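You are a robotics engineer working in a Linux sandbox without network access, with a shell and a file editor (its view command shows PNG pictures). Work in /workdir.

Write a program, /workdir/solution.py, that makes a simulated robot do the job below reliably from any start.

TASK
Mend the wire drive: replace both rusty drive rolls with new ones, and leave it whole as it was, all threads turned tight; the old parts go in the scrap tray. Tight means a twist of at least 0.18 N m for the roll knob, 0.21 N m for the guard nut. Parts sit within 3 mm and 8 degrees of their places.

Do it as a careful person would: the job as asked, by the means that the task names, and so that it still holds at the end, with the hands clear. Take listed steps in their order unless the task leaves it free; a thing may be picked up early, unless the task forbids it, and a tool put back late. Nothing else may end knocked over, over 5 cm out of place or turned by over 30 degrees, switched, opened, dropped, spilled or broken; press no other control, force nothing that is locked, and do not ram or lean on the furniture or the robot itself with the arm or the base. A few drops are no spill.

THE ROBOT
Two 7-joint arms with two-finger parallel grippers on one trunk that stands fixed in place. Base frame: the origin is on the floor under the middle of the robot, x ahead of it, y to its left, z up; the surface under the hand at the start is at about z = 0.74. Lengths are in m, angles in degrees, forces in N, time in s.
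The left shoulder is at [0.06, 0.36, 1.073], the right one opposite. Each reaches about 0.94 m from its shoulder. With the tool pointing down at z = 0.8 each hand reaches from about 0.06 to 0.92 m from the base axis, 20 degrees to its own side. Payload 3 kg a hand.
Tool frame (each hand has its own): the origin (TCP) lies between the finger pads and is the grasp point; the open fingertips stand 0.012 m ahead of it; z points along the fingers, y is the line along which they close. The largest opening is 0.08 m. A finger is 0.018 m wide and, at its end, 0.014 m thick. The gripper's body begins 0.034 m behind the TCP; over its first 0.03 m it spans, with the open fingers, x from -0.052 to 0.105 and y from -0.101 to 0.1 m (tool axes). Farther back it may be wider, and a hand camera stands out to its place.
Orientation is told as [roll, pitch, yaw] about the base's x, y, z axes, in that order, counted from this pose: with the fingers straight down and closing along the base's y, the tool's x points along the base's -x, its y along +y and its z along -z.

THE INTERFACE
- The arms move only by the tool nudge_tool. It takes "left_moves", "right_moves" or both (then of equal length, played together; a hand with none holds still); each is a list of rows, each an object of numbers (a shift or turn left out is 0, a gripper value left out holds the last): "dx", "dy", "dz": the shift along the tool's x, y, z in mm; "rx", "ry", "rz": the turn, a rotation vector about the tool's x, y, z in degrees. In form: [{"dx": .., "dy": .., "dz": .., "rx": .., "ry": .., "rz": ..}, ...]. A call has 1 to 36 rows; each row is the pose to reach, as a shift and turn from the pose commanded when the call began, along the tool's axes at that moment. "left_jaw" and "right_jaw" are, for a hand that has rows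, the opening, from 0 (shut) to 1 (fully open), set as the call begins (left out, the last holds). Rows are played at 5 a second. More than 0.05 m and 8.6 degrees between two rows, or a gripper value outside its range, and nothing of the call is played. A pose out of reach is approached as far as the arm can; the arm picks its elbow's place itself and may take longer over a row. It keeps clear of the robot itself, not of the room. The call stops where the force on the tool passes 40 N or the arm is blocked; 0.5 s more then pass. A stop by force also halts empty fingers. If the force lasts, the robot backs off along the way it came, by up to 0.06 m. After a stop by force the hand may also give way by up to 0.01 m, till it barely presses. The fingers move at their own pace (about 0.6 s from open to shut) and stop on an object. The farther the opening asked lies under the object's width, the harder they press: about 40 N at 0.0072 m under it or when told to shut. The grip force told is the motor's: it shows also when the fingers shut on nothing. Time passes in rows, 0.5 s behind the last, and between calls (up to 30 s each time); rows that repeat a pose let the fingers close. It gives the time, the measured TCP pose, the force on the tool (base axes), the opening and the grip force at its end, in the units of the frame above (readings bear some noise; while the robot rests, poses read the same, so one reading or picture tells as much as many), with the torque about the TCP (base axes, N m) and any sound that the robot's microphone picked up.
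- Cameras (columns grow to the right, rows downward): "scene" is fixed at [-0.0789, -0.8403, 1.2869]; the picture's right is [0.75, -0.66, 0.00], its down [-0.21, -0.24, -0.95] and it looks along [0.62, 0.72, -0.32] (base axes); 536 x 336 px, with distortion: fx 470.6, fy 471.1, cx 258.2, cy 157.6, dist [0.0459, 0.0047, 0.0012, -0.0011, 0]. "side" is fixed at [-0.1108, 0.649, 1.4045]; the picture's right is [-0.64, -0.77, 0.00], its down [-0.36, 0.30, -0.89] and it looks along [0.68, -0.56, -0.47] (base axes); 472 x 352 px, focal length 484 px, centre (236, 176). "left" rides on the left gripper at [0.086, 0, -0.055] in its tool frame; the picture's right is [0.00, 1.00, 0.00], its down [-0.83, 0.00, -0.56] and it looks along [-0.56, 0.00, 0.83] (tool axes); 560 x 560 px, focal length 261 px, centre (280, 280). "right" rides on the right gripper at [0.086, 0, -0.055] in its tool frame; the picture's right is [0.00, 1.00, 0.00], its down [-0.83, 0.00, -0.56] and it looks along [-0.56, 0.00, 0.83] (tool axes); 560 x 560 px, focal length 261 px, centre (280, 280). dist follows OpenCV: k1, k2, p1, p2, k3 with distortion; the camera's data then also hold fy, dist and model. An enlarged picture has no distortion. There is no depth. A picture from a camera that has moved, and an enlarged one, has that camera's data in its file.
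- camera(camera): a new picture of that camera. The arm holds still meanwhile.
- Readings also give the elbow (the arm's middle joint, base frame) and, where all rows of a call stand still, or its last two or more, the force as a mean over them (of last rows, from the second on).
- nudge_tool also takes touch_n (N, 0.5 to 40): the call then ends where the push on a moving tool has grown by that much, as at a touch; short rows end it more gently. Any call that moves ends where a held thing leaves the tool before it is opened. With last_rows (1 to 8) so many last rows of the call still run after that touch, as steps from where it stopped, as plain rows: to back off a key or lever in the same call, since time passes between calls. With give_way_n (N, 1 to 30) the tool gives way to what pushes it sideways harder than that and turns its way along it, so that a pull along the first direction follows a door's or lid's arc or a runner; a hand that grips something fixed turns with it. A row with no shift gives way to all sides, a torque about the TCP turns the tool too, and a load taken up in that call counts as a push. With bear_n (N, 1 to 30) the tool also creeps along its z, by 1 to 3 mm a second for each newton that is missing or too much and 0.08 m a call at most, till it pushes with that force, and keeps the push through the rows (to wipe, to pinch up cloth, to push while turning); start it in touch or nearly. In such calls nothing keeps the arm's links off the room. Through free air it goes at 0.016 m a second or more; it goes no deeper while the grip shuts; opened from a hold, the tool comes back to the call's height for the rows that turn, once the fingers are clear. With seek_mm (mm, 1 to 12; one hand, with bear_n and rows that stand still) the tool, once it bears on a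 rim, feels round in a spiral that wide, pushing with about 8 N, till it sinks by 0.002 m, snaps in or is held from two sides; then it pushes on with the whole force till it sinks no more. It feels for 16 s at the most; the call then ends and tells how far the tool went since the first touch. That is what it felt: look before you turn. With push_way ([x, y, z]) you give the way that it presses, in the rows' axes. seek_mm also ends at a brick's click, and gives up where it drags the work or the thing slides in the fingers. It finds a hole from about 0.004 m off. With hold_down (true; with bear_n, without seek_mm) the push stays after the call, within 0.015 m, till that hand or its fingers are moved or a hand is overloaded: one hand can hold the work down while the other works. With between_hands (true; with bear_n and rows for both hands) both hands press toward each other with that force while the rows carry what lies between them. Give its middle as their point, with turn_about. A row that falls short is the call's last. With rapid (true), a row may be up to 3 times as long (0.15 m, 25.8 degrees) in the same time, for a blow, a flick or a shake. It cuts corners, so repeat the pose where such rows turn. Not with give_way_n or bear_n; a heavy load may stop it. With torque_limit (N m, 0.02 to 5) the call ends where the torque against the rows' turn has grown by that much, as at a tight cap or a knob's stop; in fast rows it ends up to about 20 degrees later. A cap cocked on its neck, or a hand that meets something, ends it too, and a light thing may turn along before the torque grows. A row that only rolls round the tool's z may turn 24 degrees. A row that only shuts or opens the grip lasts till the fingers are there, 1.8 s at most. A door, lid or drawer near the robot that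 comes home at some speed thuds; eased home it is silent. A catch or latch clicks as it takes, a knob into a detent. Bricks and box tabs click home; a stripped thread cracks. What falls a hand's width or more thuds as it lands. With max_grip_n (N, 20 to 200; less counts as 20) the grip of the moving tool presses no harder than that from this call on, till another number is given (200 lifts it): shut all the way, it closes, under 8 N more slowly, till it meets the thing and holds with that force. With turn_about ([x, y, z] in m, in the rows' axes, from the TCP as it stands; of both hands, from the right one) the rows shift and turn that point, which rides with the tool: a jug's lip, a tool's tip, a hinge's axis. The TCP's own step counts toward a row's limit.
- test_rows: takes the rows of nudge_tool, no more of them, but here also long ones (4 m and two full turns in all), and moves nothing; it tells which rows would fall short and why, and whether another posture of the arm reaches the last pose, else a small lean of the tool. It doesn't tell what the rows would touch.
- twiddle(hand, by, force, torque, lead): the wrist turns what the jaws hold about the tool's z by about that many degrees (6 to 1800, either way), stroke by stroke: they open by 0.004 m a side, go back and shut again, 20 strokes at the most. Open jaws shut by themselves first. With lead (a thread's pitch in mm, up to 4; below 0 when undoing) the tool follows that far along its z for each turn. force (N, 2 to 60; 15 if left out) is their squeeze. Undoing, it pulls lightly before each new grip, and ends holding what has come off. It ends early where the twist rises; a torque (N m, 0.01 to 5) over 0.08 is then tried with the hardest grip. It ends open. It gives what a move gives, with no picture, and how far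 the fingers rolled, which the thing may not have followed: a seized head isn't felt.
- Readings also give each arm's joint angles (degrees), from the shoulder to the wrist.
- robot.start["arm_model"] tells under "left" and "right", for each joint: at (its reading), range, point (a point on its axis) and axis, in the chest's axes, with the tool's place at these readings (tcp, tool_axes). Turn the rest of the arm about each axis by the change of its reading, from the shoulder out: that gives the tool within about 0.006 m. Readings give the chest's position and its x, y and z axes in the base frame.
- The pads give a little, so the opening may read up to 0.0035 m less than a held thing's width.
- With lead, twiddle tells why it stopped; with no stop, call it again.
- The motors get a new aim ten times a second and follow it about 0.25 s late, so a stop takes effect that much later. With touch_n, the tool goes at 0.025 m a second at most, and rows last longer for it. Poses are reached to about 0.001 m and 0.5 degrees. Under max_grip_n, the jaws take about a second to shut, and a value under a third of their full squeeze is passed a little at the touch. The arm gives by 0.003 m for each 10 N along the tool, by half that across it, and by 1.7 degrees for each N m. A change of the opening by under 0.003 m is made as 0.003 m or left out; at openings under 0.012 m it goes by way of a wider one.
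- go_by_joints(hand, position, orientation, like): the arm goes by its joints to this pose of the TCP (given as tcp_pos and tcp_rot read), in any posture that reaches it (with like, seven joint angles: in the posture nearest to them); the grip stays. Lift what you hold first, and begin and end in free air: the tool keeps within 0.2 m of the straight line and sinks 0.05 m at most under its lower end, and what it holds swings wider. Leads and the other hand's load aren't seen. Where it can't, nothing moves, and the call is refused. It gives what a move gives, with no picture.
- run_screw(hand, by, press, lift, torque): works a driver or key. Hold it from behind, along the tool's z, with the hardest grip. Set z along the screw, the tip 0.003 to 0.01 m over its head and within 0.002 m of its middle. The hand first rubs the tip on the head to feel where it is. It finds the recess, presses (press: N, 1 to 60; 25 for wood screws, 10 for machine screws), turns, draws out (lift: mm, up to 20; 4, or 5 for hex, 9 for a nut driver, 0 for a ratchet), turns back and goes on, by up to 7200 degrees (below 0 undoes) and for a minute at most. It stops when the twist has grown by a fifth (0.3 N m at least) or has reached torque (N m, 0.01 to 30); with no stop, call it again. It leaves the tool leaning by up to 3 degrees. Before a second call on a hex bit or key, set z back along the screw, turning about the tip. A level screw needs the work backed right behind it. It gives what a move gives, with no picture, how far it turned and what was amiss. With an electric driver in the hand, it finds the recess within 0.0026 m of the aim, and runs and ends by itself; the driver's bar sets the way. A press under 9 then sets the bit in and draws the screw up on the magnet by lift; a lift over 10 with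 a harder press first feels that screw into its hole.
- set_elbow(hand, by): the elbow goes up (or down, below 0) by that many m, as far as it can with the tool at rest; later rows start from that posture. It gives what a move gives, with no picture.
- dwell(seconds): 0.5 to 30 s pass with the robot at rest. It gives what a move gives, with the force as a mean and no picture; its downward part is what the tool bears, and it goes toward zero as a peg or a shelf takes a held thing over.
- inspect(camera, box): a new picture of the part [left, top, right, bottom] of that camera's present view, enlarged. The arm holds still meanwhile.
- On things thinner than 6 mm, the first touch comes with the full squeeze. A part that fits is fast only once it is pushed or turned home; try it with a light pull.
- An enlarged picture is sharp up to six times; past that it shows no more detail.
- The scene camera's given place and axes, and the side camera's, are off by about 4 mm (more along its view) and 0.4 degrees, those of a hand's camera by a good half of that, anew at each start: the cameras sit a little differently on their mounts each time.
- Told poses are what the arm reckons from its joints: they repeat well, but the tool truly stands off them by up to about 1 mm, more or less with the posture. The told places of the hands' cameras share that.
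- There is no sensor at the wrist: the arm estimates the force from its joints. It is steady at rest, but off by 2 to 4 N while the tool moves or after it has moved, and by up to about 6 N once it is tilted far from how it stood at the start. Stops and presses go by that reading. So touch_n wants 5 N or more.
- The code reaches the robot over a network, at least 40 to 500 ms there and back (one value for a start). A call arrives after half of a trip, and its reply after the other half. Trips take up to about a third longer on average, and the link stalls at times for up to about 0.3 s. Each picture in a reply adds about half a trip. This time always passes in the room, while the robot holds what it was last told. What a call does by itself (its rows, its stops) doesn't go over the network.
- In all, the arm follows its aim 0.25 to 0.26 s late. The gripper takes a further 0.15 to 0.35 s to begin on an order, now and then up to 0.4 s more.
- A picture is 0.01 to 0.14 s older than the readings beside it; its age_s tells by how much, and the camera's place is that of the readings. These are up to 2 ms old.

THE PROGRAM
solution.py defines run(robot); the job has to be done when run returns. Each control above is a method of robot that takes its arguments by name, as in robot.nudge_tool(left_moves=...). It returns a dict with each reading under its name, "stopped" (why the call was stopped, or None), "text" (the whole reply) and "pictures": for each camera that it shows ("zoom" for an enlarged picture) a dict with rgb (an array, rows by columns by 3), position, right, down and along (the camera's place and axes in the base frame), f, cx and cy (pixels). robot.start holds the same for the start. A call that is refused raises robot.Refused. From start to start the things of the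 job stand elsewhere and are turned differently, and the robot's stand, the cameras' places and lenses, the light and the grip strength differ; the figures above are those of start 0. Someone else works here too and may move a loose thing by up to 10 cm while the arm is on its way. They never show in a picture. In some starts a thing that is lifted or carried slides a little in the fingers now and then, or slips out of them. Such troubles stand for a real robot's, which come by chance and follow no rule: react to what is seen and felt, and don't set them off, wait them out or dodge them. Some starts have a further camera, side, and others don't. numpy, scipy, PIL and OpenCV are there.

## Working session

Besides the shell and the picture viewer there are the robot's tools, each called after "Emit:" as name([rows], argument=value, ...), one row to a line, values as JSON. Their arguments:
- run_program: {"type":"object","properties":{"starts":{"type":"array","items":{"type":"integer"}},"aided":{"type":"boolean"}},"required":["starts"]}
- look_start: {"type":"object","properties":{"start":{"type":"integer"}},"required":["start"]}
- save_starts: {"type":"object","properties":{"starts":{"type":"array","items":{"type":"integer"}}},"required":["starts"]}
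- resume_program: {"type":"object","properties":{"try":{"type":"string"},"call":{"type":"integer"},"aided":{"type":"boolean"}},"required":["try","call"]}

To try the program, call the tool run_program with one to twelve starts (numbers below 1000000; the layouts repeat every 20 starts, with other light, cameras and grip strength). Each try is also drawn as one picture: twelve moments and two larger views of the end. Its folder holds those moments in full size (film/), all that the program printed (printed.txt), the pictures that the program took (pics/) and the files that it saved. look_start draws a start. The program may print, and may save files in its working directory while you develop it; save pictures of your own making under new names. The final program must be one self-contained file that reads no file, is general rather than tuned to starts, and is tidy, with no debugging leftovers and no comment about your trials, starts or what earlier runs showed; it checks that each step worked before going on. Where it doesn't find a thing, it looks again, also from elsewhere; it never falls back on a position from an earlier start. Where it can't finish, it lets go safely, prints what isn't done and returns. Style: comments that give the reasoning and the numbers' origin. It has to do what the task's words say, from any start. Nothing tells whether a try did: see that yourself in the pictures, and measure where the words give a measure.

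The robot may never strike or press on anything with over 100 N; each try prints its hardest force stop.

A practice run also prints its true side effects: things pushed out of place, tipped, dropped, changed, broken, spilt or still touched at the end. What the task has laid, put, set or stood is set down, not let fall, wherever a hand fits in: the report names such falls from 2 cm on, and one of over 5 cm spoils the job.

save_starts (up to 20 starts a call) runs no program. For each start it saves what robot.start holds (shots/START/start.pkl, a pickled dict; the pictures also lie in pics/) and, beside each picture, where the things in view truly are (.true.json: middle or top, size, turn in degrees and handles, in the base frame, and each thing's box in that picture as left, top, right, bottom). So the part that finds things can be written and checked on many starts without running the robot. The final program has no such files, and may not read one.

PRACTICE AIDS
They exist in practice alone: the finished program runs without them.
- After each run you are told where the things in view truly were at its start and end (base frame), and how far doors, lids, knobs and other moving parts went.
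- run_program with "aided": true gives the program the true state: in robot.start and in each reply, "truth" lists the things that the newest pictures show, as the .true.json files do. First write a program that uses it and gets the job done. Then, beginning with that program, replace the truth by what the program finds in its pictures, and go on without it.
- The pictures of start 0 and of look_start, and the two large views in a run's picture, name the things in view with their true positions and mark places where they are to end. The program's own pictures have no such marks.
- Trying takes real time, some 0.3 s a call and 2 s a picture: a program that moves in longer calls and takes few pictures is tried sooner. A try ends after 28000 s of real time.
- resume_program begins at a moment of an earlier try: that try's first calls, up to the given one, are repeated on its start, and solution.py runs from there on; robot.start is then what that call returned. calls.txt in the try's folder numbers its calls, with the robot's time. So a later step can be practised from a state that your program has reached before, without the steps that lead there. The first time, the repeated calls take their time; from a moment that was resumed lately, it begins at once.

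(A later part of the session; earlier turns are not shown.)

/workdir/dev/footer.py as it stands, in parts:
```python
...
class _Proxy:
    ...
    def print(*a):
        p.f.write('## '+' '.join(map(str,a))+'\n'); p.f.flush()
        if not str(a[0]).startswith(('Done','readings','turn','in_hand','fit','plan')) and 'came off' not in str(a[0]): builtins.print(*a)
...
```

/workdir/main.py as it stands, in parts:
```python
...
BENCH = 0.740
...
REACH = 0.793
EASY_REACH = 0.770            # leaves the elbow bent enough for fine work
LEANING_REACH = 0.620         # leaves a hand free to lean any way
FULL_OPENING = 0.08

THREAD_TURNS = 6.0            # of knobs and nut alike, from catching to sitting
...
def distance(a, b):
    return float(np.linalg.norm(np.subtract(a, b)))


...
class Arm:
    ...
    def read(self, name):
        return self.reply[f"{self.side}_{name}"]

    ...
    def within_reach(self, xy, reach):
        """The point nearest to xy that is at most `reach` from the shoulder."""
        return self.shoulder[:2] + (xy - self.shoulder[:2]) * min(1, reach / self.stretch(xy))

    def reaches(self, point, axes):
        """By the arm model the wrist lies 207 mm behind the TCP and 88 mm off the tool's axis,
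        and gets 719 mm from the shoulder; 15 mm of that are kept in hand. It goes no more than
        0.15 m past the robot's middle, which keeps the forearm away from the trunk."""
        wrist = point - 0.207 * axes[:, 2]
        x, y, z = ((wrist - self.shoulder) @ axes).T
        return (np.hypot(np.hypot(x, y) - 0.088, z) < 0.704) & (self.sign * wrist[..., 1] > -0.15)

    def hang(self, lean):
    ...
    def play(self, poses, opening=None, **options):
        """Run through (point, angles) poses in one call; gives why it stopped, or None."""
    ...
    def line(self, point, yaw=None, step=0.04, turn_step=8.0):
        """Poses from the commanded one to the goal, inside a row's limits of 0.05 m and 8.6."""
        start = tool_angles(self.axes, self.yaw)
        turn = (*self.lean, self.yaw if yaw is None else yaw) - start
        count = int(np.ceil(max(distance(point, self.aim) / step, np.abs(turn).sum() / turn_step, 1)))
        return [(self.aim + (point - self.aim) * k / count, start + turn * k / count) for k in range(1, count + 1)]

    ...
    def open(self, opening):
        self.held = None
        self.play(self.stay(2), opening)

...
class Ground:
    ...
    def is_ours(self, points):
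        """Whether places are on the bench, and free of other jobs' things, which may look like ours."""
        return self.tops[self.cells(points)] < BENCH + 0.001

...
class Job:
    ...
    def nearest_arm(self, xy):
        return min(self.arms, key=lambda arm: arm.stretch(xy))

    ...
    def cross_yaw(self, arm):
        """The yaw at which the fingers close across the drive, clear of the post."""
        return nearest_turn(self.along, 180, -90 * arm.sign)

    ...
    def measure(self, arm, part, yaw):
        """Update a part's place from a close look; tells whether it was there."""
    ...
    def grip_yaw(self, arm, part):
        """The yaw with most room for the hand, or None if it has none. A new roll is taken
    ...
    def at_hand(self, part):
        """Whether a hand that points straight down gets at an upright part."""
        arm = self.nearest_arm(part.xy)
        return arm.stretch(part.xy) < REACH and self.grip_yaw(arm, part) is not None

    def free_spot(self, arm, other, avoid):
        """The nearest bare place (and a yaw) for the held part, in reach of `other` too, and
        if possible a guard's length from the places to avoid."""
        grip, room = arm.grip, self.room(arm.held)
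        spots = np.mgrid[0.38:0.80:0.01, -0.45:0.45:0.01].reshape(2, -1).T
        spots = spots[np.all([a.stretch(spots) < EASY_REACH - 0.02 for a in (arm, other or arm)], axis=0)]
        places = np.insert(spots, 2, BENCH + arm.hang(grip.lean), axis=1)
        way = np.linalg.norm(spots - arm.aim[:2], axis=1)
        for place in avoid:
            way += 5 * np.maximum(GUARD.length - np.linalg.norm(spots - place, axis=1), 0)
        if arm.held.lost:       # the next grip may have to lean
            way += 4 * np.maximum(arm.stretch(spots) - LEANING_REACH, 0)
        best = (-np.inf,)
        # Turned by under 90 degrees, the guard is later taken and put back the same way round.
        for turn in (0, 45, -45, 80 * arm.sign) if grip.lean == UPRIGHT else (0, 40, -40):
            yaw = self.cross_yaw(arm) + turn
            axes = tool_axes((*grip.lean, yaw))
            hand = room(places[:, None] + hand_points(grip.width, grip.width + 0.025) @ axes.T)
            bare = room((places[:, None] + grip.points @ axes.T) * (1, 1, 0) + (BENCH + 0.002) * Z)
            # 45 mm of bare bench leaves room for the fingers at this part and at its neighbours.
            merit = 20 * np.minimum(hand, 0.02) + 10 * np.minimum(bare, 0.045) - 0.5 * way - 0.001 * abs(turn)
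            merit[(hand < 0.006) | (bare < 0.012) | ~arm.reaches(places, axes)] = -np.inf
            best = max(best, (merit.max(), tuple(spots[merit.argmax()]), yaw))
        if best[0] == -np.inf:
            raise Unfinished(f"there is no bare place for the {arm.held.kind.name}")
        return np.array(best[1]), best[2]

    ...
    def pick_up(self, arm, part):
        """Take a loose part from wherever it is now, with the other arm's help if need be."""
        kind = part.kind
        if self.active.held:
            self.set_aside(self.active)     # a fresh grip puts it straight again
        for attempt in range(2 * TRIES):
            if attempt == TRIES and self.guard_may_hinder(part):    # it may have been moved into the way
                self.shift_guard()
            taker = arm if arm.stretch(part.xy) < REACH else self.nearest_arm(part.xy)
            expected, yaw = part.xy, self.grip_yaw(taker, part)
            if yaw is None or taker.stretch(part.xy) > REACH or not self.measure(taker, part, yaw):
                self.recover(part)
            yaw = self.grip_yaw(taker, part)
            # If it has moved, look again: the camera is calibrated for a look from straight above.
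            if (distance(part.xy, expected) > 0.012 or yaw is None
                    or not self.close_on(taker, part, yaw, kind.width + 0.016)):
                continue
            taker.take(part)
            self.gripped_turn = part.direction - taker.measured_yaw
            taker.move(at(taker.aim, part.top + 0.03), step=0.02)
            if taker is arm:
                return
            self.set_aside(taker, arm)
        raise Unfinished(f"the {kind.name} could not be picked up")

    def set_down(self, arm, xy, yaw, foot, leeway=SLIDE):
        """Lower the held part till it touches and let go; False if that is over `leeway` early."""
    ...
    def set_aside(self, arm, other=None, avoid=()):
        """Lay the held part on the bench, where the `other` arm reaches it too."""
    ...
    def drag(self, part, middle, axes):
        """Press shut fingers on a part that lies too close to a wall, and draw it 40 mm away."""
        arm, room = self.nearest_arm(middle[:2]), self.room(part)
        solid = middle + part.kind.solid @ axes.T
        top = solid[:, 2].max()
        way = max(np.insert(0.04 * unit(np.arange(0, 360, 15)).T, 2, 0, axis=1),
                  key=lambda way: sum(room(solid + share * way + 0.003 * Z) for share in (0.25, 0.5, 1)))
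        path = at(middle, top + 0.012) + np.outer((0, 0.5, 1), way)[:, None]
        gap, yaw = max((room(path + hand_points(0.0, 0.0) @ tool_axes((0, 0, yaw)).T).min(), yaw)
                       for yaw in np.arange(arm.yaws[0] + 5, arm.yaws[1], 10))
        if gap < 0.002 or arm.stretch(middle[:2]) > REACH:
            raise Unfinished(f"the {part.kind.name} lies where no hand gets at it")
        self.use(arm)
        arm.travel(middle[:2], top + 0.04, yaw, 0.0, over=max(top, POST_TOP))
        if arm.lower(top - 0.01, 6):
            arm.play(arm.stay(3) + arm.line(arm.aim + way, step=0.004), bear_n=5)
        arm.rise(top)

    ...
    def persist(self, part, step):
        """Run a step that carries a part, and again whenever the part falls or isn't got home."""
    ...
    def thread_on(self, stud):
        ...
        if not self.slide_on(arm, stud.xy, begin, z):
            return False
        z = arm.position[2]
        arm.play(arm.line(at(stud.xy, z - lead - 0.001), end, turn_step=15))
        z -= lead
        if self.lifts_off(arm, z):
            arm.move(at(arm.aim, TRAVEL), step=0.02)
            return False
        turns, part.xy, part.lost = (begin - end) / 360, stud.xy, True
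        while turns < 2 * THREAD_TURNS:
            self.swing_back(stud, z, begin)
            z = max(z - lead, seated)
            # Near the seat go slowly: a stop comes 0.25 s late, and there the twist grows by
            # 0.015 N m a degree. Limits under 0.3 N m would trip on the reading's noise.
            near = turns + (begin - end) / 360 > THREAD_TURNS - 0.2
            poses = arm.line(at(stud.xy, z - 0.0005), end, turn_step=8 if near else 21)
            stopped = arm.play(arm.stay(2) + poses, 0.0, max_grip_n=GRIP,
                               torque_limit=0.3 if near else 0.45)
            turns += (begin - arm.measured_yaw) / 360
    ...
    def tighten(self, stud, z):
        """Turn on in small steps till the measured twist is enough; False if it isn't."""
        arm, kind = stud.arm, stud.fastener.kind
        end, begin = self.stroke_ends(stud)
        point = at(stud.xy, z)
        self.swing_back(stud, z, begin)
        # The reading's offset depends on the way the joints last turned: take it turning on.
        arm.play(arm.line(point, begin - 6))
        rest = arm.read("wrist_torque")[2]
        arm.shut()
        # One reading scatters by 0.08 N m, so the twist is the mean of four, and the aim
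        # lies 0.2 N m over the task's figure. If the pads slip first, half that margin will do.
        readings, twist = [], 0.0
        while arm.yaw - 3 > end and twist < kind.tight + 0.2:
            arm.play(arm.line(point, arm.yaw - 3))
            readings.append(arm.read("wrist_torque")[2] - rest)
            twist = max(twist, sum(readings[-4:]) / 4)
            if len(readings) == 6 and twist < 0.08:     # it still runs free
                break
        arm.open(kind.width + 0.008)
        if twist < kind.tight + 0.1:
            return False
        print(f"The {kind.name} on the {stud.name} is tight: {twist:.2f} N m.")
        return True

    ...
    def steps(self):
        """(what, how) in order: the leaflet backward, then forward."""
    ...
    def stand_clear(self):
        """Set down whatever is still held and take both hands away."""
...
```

```bash
cd /workdir && python - <<'E'
s=open('main.py').read()
def rep(a,b):
    global s
    assert s.count(a)==1,(s.count(a),a)
    s=s.replace(a,b)
rep('''LEANING_REACH = 0.620         # leaves a hand free to lean any way
''','''LEANING_REACH = 0.620         # leaves a hand free to lean any way
NEAR_REACH = 0.330            # at 0.29 m the elbow is folded to its stop
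''')
rep('''        """The point nearest to xy that is at most `reach` from the shoulder."""
        return self.shoulder[:2] + (xy - self.shoulder[:2]) * min(1, reach / self.stretch(xy))
''','''        """The point nearest to xy that lies between NEAR_REACH and `reach` from the shoulder."""
        stretch = self.stretch(xy)
        return self.shoulder[:2] + (xy - self.shoulder[:2]) * np.clip(stretch, NEAR_REACH, reach) / stretch

    def gets_down_at(self, xy):
        return NEAR_REACH < self.stretch(xy) < REACH
''')
rep('''        and gets 719 mm from the shoulder; 15 mm of that are kept in hand. It goes no more than
        0.15 m past the robot's middle, which keeps the forearm away from the trunk."""
        wrist = point - 0.207 * axes[:, 2]
        x, y, z = ((wrist - self.shoulder) @ axes).T
        return (np.hypot(np.hypot(x, y) - 0.088, z) < 0.704) & (self.sign * wrist[..., 1] > -0.15)
''','''        and gets from 205 to 719 mm from the shoulder; some of that is kept in hand. It goes no
        more than 0.15 m past the robot's middle, which keeps the forearm away from the trunk."""
        wrist = point - 0.207 * axes[:, 2]
        x, y, z = ((wrist - self.shoulder) @ axes).T
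        span = np.hypot(np.hypot(x, y) - 0.088, z)
        return (span > 0.260) & (span < 0.704) & (self.sign * wrist[..., 1] > -0.15)
''')
rep('''        return arm.stretch(part.xy) < REACH and self.grip_yaw(arm, part) is not None
''','''        return arm.gets_down_at(part.xy) and self.grip_yaw(arm, part) is not None
''')
rep('''            taker = arm if arm.stretch(part.xy) < REACH else self.nearest_arm(part.xy)
''','''            taker = arm if arm.gets_down_at(part.xy) else self.nearest_arm(part.xy)
''')
rep('''            if yaw is None or taker.stretch(part.xy) > REACH or not self.measure(taker, part, yaw):
''','''            if yaw is None or not taker.gets_down_at(part.xy) or not self.measure(taker, part, yaw):
''')
rep('''        if gap < 0.002 or arm.stretch(middle[:2]) > REACH:
''','''        if gap < 0.002 or not arm.gets_down_at(middle[:2]):
''')
rep('''        way = np.linalg.norm(spots - arm.aim[:2], axis=1)
        for place in avoid:
''','''        way = np.linalg.norm(spots - arm.aim[:2], axis=1)
        way += 4 * np.maximum(NEAR_REACH + 0.1 - arm.stretch(spots), 0)     # someone may move it by 0.1 m
        for place in avoid:
''')
rep('''        turns, part.xy, part.lost = (begin - end) / 360, stud.xy, True
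        while turns < 2 * THREAD_TURNS:
''','''        turns, part.xy, part.lost = (begin - end) / 360, stud.xy, True
        for _ in range(int(2 * THREAD_TURNS * 360 / (begin - end))):
''')
rep('''        while arm.yaw - 3 > end and twist < kind.tight + 0.2:
            arm.play(arm.line(point, arm.yaw - 3))
            readings.append(arm.read("wrist_torque")[2] - rest)
            twist = max(twist, sum(readings[-4:]) / 4)
            if len(readings) == 6 and twist < 0.08:     # it still runs free
                break
''','''        for yaw in np.arange(arm.yaw - 3, end, -3):
            arm.play(arm.line(point, yaw))
            readings.append(arm.read("wrist_torque")[2] - rest)
            twist = max(twist, sum(readings[-4:]) / 4)
            runs_free = len(readings) == 6 and twist < 0.08
            if runs_free or twist > kind.tight + 0.2:
                break
''')
open('main.py','w').write(s)
E
cat > dev/x_front.py <<'E'


def run(robot):
    # parts are put in the near zone with the far arm, then "lost"; every loop here is bounded
    job=Job(robot)
    for what,how in job.steps()[:3]: how()
    g=job.ground; edge=next(x for x in np.arange(.2,.5,.002) if g.is_ours(np.array([x,0,0]))); out=[]
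    left,right=job.arms
    for part,dx,y in ((job.new_rolls[0],.045,.19),(job.post.fastener,.035,.22),(job.guard,.07,.17)):
        xy=np.array([edge+dx,y])
        if any(distance(o.xy,xy)<.12 for o in job.parts if o is not part): out.append('skipped'); continue
        def put():
            job.pick_up(right,part)
            return job.set_down(right,xy,job.cross_yaw(right),BENCH)
        try:
            job.persist(part,put); n0=robot.n
            part.xy=part.xy+(.10,0.0); part.lost=True
            def step():
                a=job.nearest_arm(part.xy); job.pick_up(a,part); job.set_aside(a); return True
            job.persist(part,step); out.append('%s@%.2f,%.2f:%d-%d'%(part.kind.name,*xy,n0,robot.n))
        except (Unfinished,robot.Refused) as e:
            out.append('[%s@%.2f,%.2f FAIL@%d %s]'%(part.kind.name,*xy,robot.n,e)); job.stand_clear()
    print('; '.join(out))
    job.stand_clear()
E
cat > dev/alarm.py <<'E'


import time as _t, threading as _th, os as _os
_th.Thread(target=lambda:(_t.sleep(2400),_os._exit(3)),daemon=True)
E
rm dev/alarm.py
cat main.py dev/x_front.py dev/footer.py > solution.py; python dev/unused.py main.py; awk 'length>120' main.py; python -m py_compile solution.py && grep -n "while " solution.py
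```

```text
unused def run
976:        the hand while the part doesn't, and the upright part shows more in a flatter view;
1389:        while turns < 2 * THREAD_TURNS:
1683:        while steps:
```

Emit:
run_program(starts=[14,1,2,10], aided=true)

```text
start 14: the program ran to its end; ended at 366 s after 181 calls; force stops 0; side effects: none; picture: runs/049_start14/film.png
truly, at the start (base frame, m): new drive roll middle [0.712, 0.2, 0.747], turned -143.0 degrees; new drive roll middle [0.544, 0.084, 0.747], turned -3.0 degrees; roll guard middle [0.666, -0.005, 0.812], turned -90.0 degrees; guard nut middle [0.666, -0.005, 0.844], turned -90.0 degrees; rusty drive roll middle [0.666, 0.034, 0.803], turned -90.0 degrees; rusty drive roll middle [0.666, -0.044, 0.803], turned -90.0 degrees; scrap tray top [0.646, -0.23, 0.744], turned -90.0 degrees; star knob middle [0.596, -0.363, 0.753], turned -90.0 degrees; stop pin middle [0.588, -0.436, 0.775], turned -90.0 degrees; stop pin middle [0.65, -0.436, 0.775], turned -90.0 degrees; star knob middle [0.686, -0.363, 0.753], turned -90.0 degrees; scrap tray middle [0.646, -0.23, 0.755], turned -90.0 degrees; stop pin middle [0.712, -0.436, 0.775], turned -90.0 degrees; stop pin middle [0.588, -0.494, 0.775], turned -90.0 degrees; stop pin middle [0.65, -0.494, 0.775], turned -90.0 degrees; stop pin middle [0.774, -0.436, 0.775], turned -90.0 degrees
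truly, at the end (base frame, m): new drive roll middle [0.712, 0.2, 0.747], turned -143.0 degrees; new drive roll middle [0.286, 0.189, 0.747], turned 90.0 degrees; roll guard middle [0.509, -0.14, 0.762], turned -90.0 degrees; roll knob middle [0.666, 0.034, 0.818], turned -90.0 degrees; roll knob middle [0.666, -0.044, 0.818], turned -90.0 degrees; guard nut middle [0.509, -0.001, 0.75], turned -87.0 degrees; rusty drive roll middle [0.666, 0.034, 0.803], turned -90.0 degrees; rusty drive roll middle [0.666, -0.044, 0.803], turned -90.0 degrees; scrap tray top [0.646, -0.23, 0.744], turned -90.0 degrees; stop pin middle [0.588, -0.494, 0.775], turned -90.0 degrees; stop pin middle [0.588, -0.436, 0.775], turned -90.0 degrees; stop pin middle [0.65, -0.494, 0.775], turned -90.0 degrees; stop pin middle [0.65, -0.436, 0.775], turned -90.0 degrees; star knob middle [0.596, -0.363, 0.753], turned -90.0 degrees
Trying again, for the right hand can't get to [0.25  0.237 0.903].
Trying again, for the right hand can't get to [0.25  0.237 0.903].
[new roll@0.29,0.19 FAIL@172 the right hand can't get to [0.25  0.238 0.903]]; skipped; skipped
real 211

start 1: the program ran to its end; ended at 695 s after 356 calls; force stops 0; side effects: none; picture: runs/049_start1/film.png
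truly, at the start (base frame, m): new drive roll middle [0.598, 0.189, 0.747], turned 21.0 degrees; new drive roll middle [0.773, 0.145, 0.747], turned -171.0 degrees; roll guard middle [0.666, -0.005, 0.812], turned -90.0 degrees; guard nut middle [0.666, -0.005, 0.844], turned -90.0 degrees; rusty drive roll middle [0.666, 0.034, 0.803], turned -90.0 degrees; rusty drive roll middle [0.666, -0.044, 0.803], turned -90.0 degrees; scrap tray top [0.646, -0.23, 0.744], turned -90.0 degrees; star knob middle [0.596, -0.363, 0.753], turned -90.0 degrees; scrap tray middle [0.646, -0.23, 0.755], turned -90.0 degrees; stop pin middle [0.588, -0.436, 0.775], turned -90.0 degrees; stop pin middle [0.65, -0.436, 0.775], turned -90.0 degrees; star knob middle [0.686, -0.363, 0.753], turned -90.0 degrees; stop pin middle [0.588, -0.494, 0.775], turned -90.0 degrees; stop pin middle [0.712, -0.436, 0.775], turned -90.0 degrees; stop pin middle [0.65, -0.494, 0.775], turned -90.0 degrees
truly, at the end (base frame, m): new drive roll middle [0.598, 0.189, 0.747], turned 21.0 degrees; new drive roll middle [0.38, 0.061, 0.747], turned 180.0 degrees; roll guard middle [0.461, 0.18, 0.762], turned -90.0 degrees; roll knob middle [0.666, 0.034, 0.818], turned -90.0 degrees; roll knob middle [0.666, -0.044, 0.818], turned -90.0 degrees; guard nut middle [0.38, -0.029, 0.75], turned -131.0 degrees; rusty drive roll middle [0.666, 0.034, 0.803], turned -90.0 degrees; rusty drive roll middle [0.666, -0.044, 0.803], turned -90.0 degrees; scrap tray top [0.646, -0.23, 0.744], turned -90.0 degrees; stop pin middle [0.588, -0.494, 0.775], turned -90.0 degrees; stop pin middle [0.588, -0.436, 0.775], turned -90.0 degrees; stop pin middle [0.65, -0.494, 0.775], turned -90.0 degrees; stop pin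 middle [0.65, -0.436, 0.775], turned -90.0 degrees; star knob middle [0.596, -0.363, 0.753], turned -90.0 degrees
new roll@0.29,0.19:135-198; guard nut@0.28,0.22:214-275; guard@0.31,0.17:292-352
real 416

start 2: the program ran to its end; ended at 357 s after 181 calls; force stops 0; side effects: none; picture: runs/049_start2/film.png
truly, at the start (base frame, m): new drive roll middle [0.517, -0.011, 0.747], turned 3.0 degrees; new drive roll middle [0.677, 0.234, 0.747], turned 9.0 degrees; roll guard middle [0.666, -0.005, 0.812], turned -90.0 degrees; guard nut middle [0.666, -0.005, 0.844], turned -90.0 degrees; rusty drive roll middle [0.666, 0.034, 0.803], turned -90.0 degrees; rusty drive roll middle [0.666, -0.044, 0.803], turned -90.0 degrees; scrap tray top [0.646, -0.23, 0.744], turned -90.0 degrees; scrap tray middle [0.646, -0.23, 0.755], turned -90.0 degrees; star knob middle [0.596, -0.363, 0.753], turned -90.0 degrees; stop pin middle [0.588, -0.436, 0.775], turned -90.0 degrees; star knob middle [0.686, -0.363, 0.753], turned -90.0 degrees; stop pin middle [0.65, -0.436, 0.775], turned -90.0 degrees; stop pin middle [0.588, -0.494, 0.775], turned -90.0 degrees; stop pin middle [0.712, -0.436, 0.775], turned -90.0 degrees; stop pin middle [0.65, -0.494, 0.775], turned -90.0 degrees
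truly, at the end (base frame, m): new drive roll middle [0.287, 0.19, 0.747], turned 90.0 degrees; new drive roll middle [0.677, 0.234, 0.747], turned 9.0 degrees; roll guard middle [0.5, -0.159, 0.762], turned -90.0 degrees; roll knob middle [0.666, 0.034, 0.818], turned -90.0 degrees; roll knob middle [0.666, -0.044, 0.818], turned -90.0 degrees; guard nut middle [0.549, 0.121, 0.75], turned -91.0 degrees; rusty drive roll middle [0.666, 0.034, 0.803], turned -90.0 degrees; rusty drive roll middle [0.666, -0.044, 0.803], turned -90.0 degrees; scrap tray top [0.646, -0.23, 0.744], turned -90.0 degrees; stop pin middle [0.588, -0.494, 0.775], turned -90.0 degrees; stop pin middle [0.588, -0.436, 0.775], turned -90.0 degrees; stop pin middle [0.65, -0.494, 0.775], turned -90.0 degrees; stop pin middle [0.65, -0.436, 0.775], turned -90.0 degrees; star knob middle [0.596, -0.363, 0.753], turned -90.0 degrees
Trying again, for the right hand can't get to [0.255 0.238 0.903].
Trying again, for the right hand can't get to [0.254 0.237 0.903].
[new roll@0.29,0.19 FAIL@172 the right hand can't get to [0.255 0.238 0.903]]; skipped; skipped
real 204

start 10: the program ran to its end; ended at 514 s after 258 calls; force stops 0; side effects: none; picture: runs/049_start10/film.png
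truly, at the start (base frame, m): new drive roll middle [0.67, 0.137, 0.747], turned 31.0 degrees; new drive roll middle [0.51, -0.061, 0.747], turned 21.0 degrees; roll guard middle [0.716, -0.055, 0.812], turned -90.0 degrees; guard nut middle [0.716, -0.055, 0.844], turned -90.0 degrees; rusty drive roll middle [0.716, -0.016, 0.803], turned -90.0 degrees; rusty drive roll middle [0.716, -0.094, 0.803], turned -90.0 degrees; scrap tray top [0.696, -0.28, 0.744], turned -90.0 degrees; star knob middle [0.646, -0.413, 0.753], turned -90.0 degrees; stop pin middle [0.638, -0.486, 0.775], turned -90.0 degrees; scrap tray middle [0.696, -0.28, 0.755], turned -90.0 degrees; stop pin middle [0.638, -0.544, 0.775], turned -90.0 degrees; stop pin middle [0.7, -0.486, 0.775], turned -90.0 degrees; star knob middle [0.736, -0.413, 0.753], turned -90.0 degrees; wire drive leaflet middle [0.984, 0.007, 0.873], turned -89.0 degrees
truly, at the end (base frame, m): new drive roll middle [0.67, 0.137, 0.747], turned 31.0 degrees; new drive roll middle [0.43, 0.14, 0.747], turned -1.0 degrees; roll guard middle [0.549, -0.199, 0.762], turned -90.0 degrees; roll knob middle [0.716, -0.016, 0.818], turned -90.0 degrees; roll knob middle [0.716, -0.094, 0.818], turned -90.0 degrees; guard nut middle [0.379, 0.069, 0.75], turned -136.0 degrees; rusty drive roll middle [0.716, -0.016, 0.803], turned -90.0 degrees; rusty drive roll middle [0.716, -0.094, 0.803], turned -90.0 degrees; scrap tray top [0.696, -0.28, 0.744], turned -90.0 degrees; stop pin middle [0.638, -0.544, 0.775], turned -90.0 degrees; stop pin middle [0.638, -0.486, 0.775], turned -90.0 degrees; stop pin middle [0.7, -0.544, 0.775], turned -90.0 degrees
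new roll@0.34,0.19:93-177; guard nut@0.33,0.22:193-254; skipped
real 304
```

```bash
cd /workdir && python - <<'E'
s=open('main.py').read()
a='''        """The point nearest to xy that lies between NEAR_REACH and `reach` from the shoulder."""
        stretch = self.stretch(xy)
        return self.shoulder[:2] + (xy - self.shoulder[:2]) * np.clip(stretch, NEAR_REACH, reach) / stretch
'''
b='''        """The point next to xy that lies between NEAR_REACH and `reach` from the shoulder, and
        far enough ahead for the forearm to pass in front of the trunk."""
        xy = np.array([max(xy[0], NEAR_REACH), xy[1]])
        stretch = self.stretch(xy)
        return self.shoulder[:2] + (xy - self.shoulder[:2]) * np.clip(stretch, NEAR_REACH, reach) / stretch
'''
assert a in s
open('main.py','w').write(s.replace(a,b))
E
cat main.py dev/x_front.py dev/footer.py > solution.py; python -m py_compile solution.py
```

```text
(no output)
```

Emit:
run_program(starts=[14,2], aided=true)

```text
start 14: the program ran to its end; ended at 763 s after 359 calls; force stops 0; side effects: none; picture: runs/050_start14/film.png
truly, at the start (base frame, m): new drive roll middle [0.712, 0.2, 0.747], turned -143.0 degrees; new drive roll middle [0.544, 0.084, 0.747], turned -3.0 degrees; roll guard middle [0.666, -0.005, 0.812], turned -90.0 degrees; guard nut middle [0.666, -0.005, 0.844], turned -90.0 degrees; rusty drive roll middle [0.666, 0.034, 0.803], turned -90.0 degrees; rusty drive roll middle [0.666, -0.044, 0.803], turned -90.0 degrees; scrap tray top [0.646, -0.23, 0.744], turned -90.0 degrees; star knob middle [0.596, -0.363, 0.753], turned -90.0 degrees; stop pin middle [0.588, -0.436, 0.775], turned -90.0 degrees; stop pin middle [0.65, -0.436, 0.775], turned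 -90.0 degrees; star knob middle [0.686, -0.363, 0.753], turned -90.0 degrees; scrap tray middle [0.646, -0.23, 0.755], turned -90.0 degrees; stop pin middle [0.712, -0.436, 0.775], turned -90.0 degrees; stop pin middle [0.588, -0.494, 0.775], turned -90.0 degrees; stop pin middle [0.65, -0.494, 0.775], turned -90.0 degrees; stop pin middle [0.774, -0.436, 0.775], turned -90.0 degrees
truly, at the end (base frame, m): new drive roll middle [0.712, 0.2, 0.747], turned -143.0 degrees; new drive roll middle [0.38, 0.001, 0.747], turned 180.0 degrees; roll guard middle [0.509, -0.14, 0.762], turned -90.0 degrees; roll knob middle [0.666, 0.034, 0.818], turned -90.0 degrees; roll knob middle [0.666, -0.044, 0.818], turned -90.0 degrees; guard nut middle [0.41, 0.111, 0.75], turned -135.0 degrees; rusty drive roll middle [0.666, 0.034, 0.803], turned -90.0 degrees; rusty drive roll middle [0.666, -0.044, 0.803], turned -90.0 degrees; scrap tray top [0.646, -0.23, 0.744], turned -90.0 degrees; stop pin middle [0.588, -0.494, 0.775], turned -90.0 degrees; stop pin middle [0.588, -0.436, 0.775], turned -90.0 degrees; stop pin middle [0.65, -0.494, 0.775], turned -90.0 degrees; stop pin middle [0.65, -0.436, 0.775], turned -90.0 degrees; star knob middle [0.596, -0.363, 0.753], turned -90.0 degrees
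Trying again, for the guard slipped out of the right hand.
Trying again, for the new roll slipped out of the left hand.
new roll@0.29,0.19:123-278; guard nut@0.28,0.22:294-355; skipped
real 406

start 2: the program ran to its end; ended at 636 s after 308 calls; force stops 0; side effects: none; picture: runs/050_start2/film.png
truly, at the start (base frame, m): new drive roll middle [0.517, -0.011, 0.747], turned 3.0 degrees; new drive roll middle [0.677, 0.234, 0.747], turned 9.0 degrees; roll guard middle [0.666, -0.005, 0.812], turned -90.0 degrees; guard nut middle [0.666, -0.005, 0.844], turned -90.0 degrees; rusty drive roll middle [0.666, 0.034, 0.803], turned -90.0 degrees; rusty drive roll middle [0.666, -0.044, 0.803], turned -90.0 degrees; scrap tray top [0.646, -0.23, 0.744], turned -90.0 degrees; scrap tray middle [0.646, -0.23, 0.755], turned -90.0 degrees; star knob middle [0.596, -0.363, 0.753], turned -90.0 degrees; stop pin middle [0.588, -0.436, 0.775], turned -90.0 degrees; star knob middle [0.686, -0.363, 0.753], turned -90.0 degrees; stop pin middle [0.65, -0.436, 0.775], turned -90.0 degrees; stop pin middle [0.588, -0.494, 0.775], turned -90.0 degrees; stop pin middle [0.712, -0.436, 0.775], turned -90.0 degrees; stop pin middle [0.65, -0.494, 0.775], turned -90.0 degrees
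truly, at the end (base frame, m): new drive roll middle [0.411, 0.111, 0.747], turned 90.0 degrees; new drive roll middle [0.677, 0.234, 0.747], turned 9.0 degrees; roll guard middle [0.5, -0.158, 0.762], turned -90.0 degrees; roll knob middle [0.666, 0.034, 0.818], turned -90.0 degrees; roll knob middle [0.666, -0.044, 0.818], turned -90.0 degrees; guard nut middle [0.46, 0.199, 0.75], turned -134.0 degrees; rusty drive roll middle [0.666, 0.034, 0.803], turned -90.0 degrees; rusty drive roll middle [0.666, -0.044, 0.803], turned -90.0 degrees; scrap tray top [0.646, -0.23, 0.744], turned -90.0 degrees; stop pin middle [0.588, -0.494, 0.775], turned -90.0 degrees; stop pin middle [0.588, -0.436, 0.775], turned -90.0 degrees; stop pin middle [0.65, -0.494, 0.775], turned -90.0 degrees; stop pin middle [0.65, -0.436, 0.775], turned -90.0 degrees; star knob middle [0.596, -0.363, 0.753], turned -90.0 degrees
Trying again, for the new roll slipped out of the right hand.
new roll@0.29,0.19:141-227; guard nut@0.28,0.22:243-304; skipped
real 337
```

```bash
cd /workdir && cp main.py dev/main_v8.py && cp main.py solution.py && python -m py_compile solution.py && md5sum solution.py && awk 'length>120' solution.py; grep -n "open(\|imwrite\|pickle\|truth\|import os" solution.py
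```

```text
5688c82ab6f4f3b856e694da4c47a24d  solution.py
732:    def open(self, opening):
1151:            arm.open(opening)
1193:        arm.open(grip.width + (0.020 if part.kind is GUARD else 0.010))
1300:            arm.open(grip.width + 0.014)
1477:        arm.open(kind.width + 0.008)
1515:        arm.open(kind.width + (0.020 if kind is GUARD else 0.008))
1674:                    arm.open(arm.read("opening") + 0.008)
```

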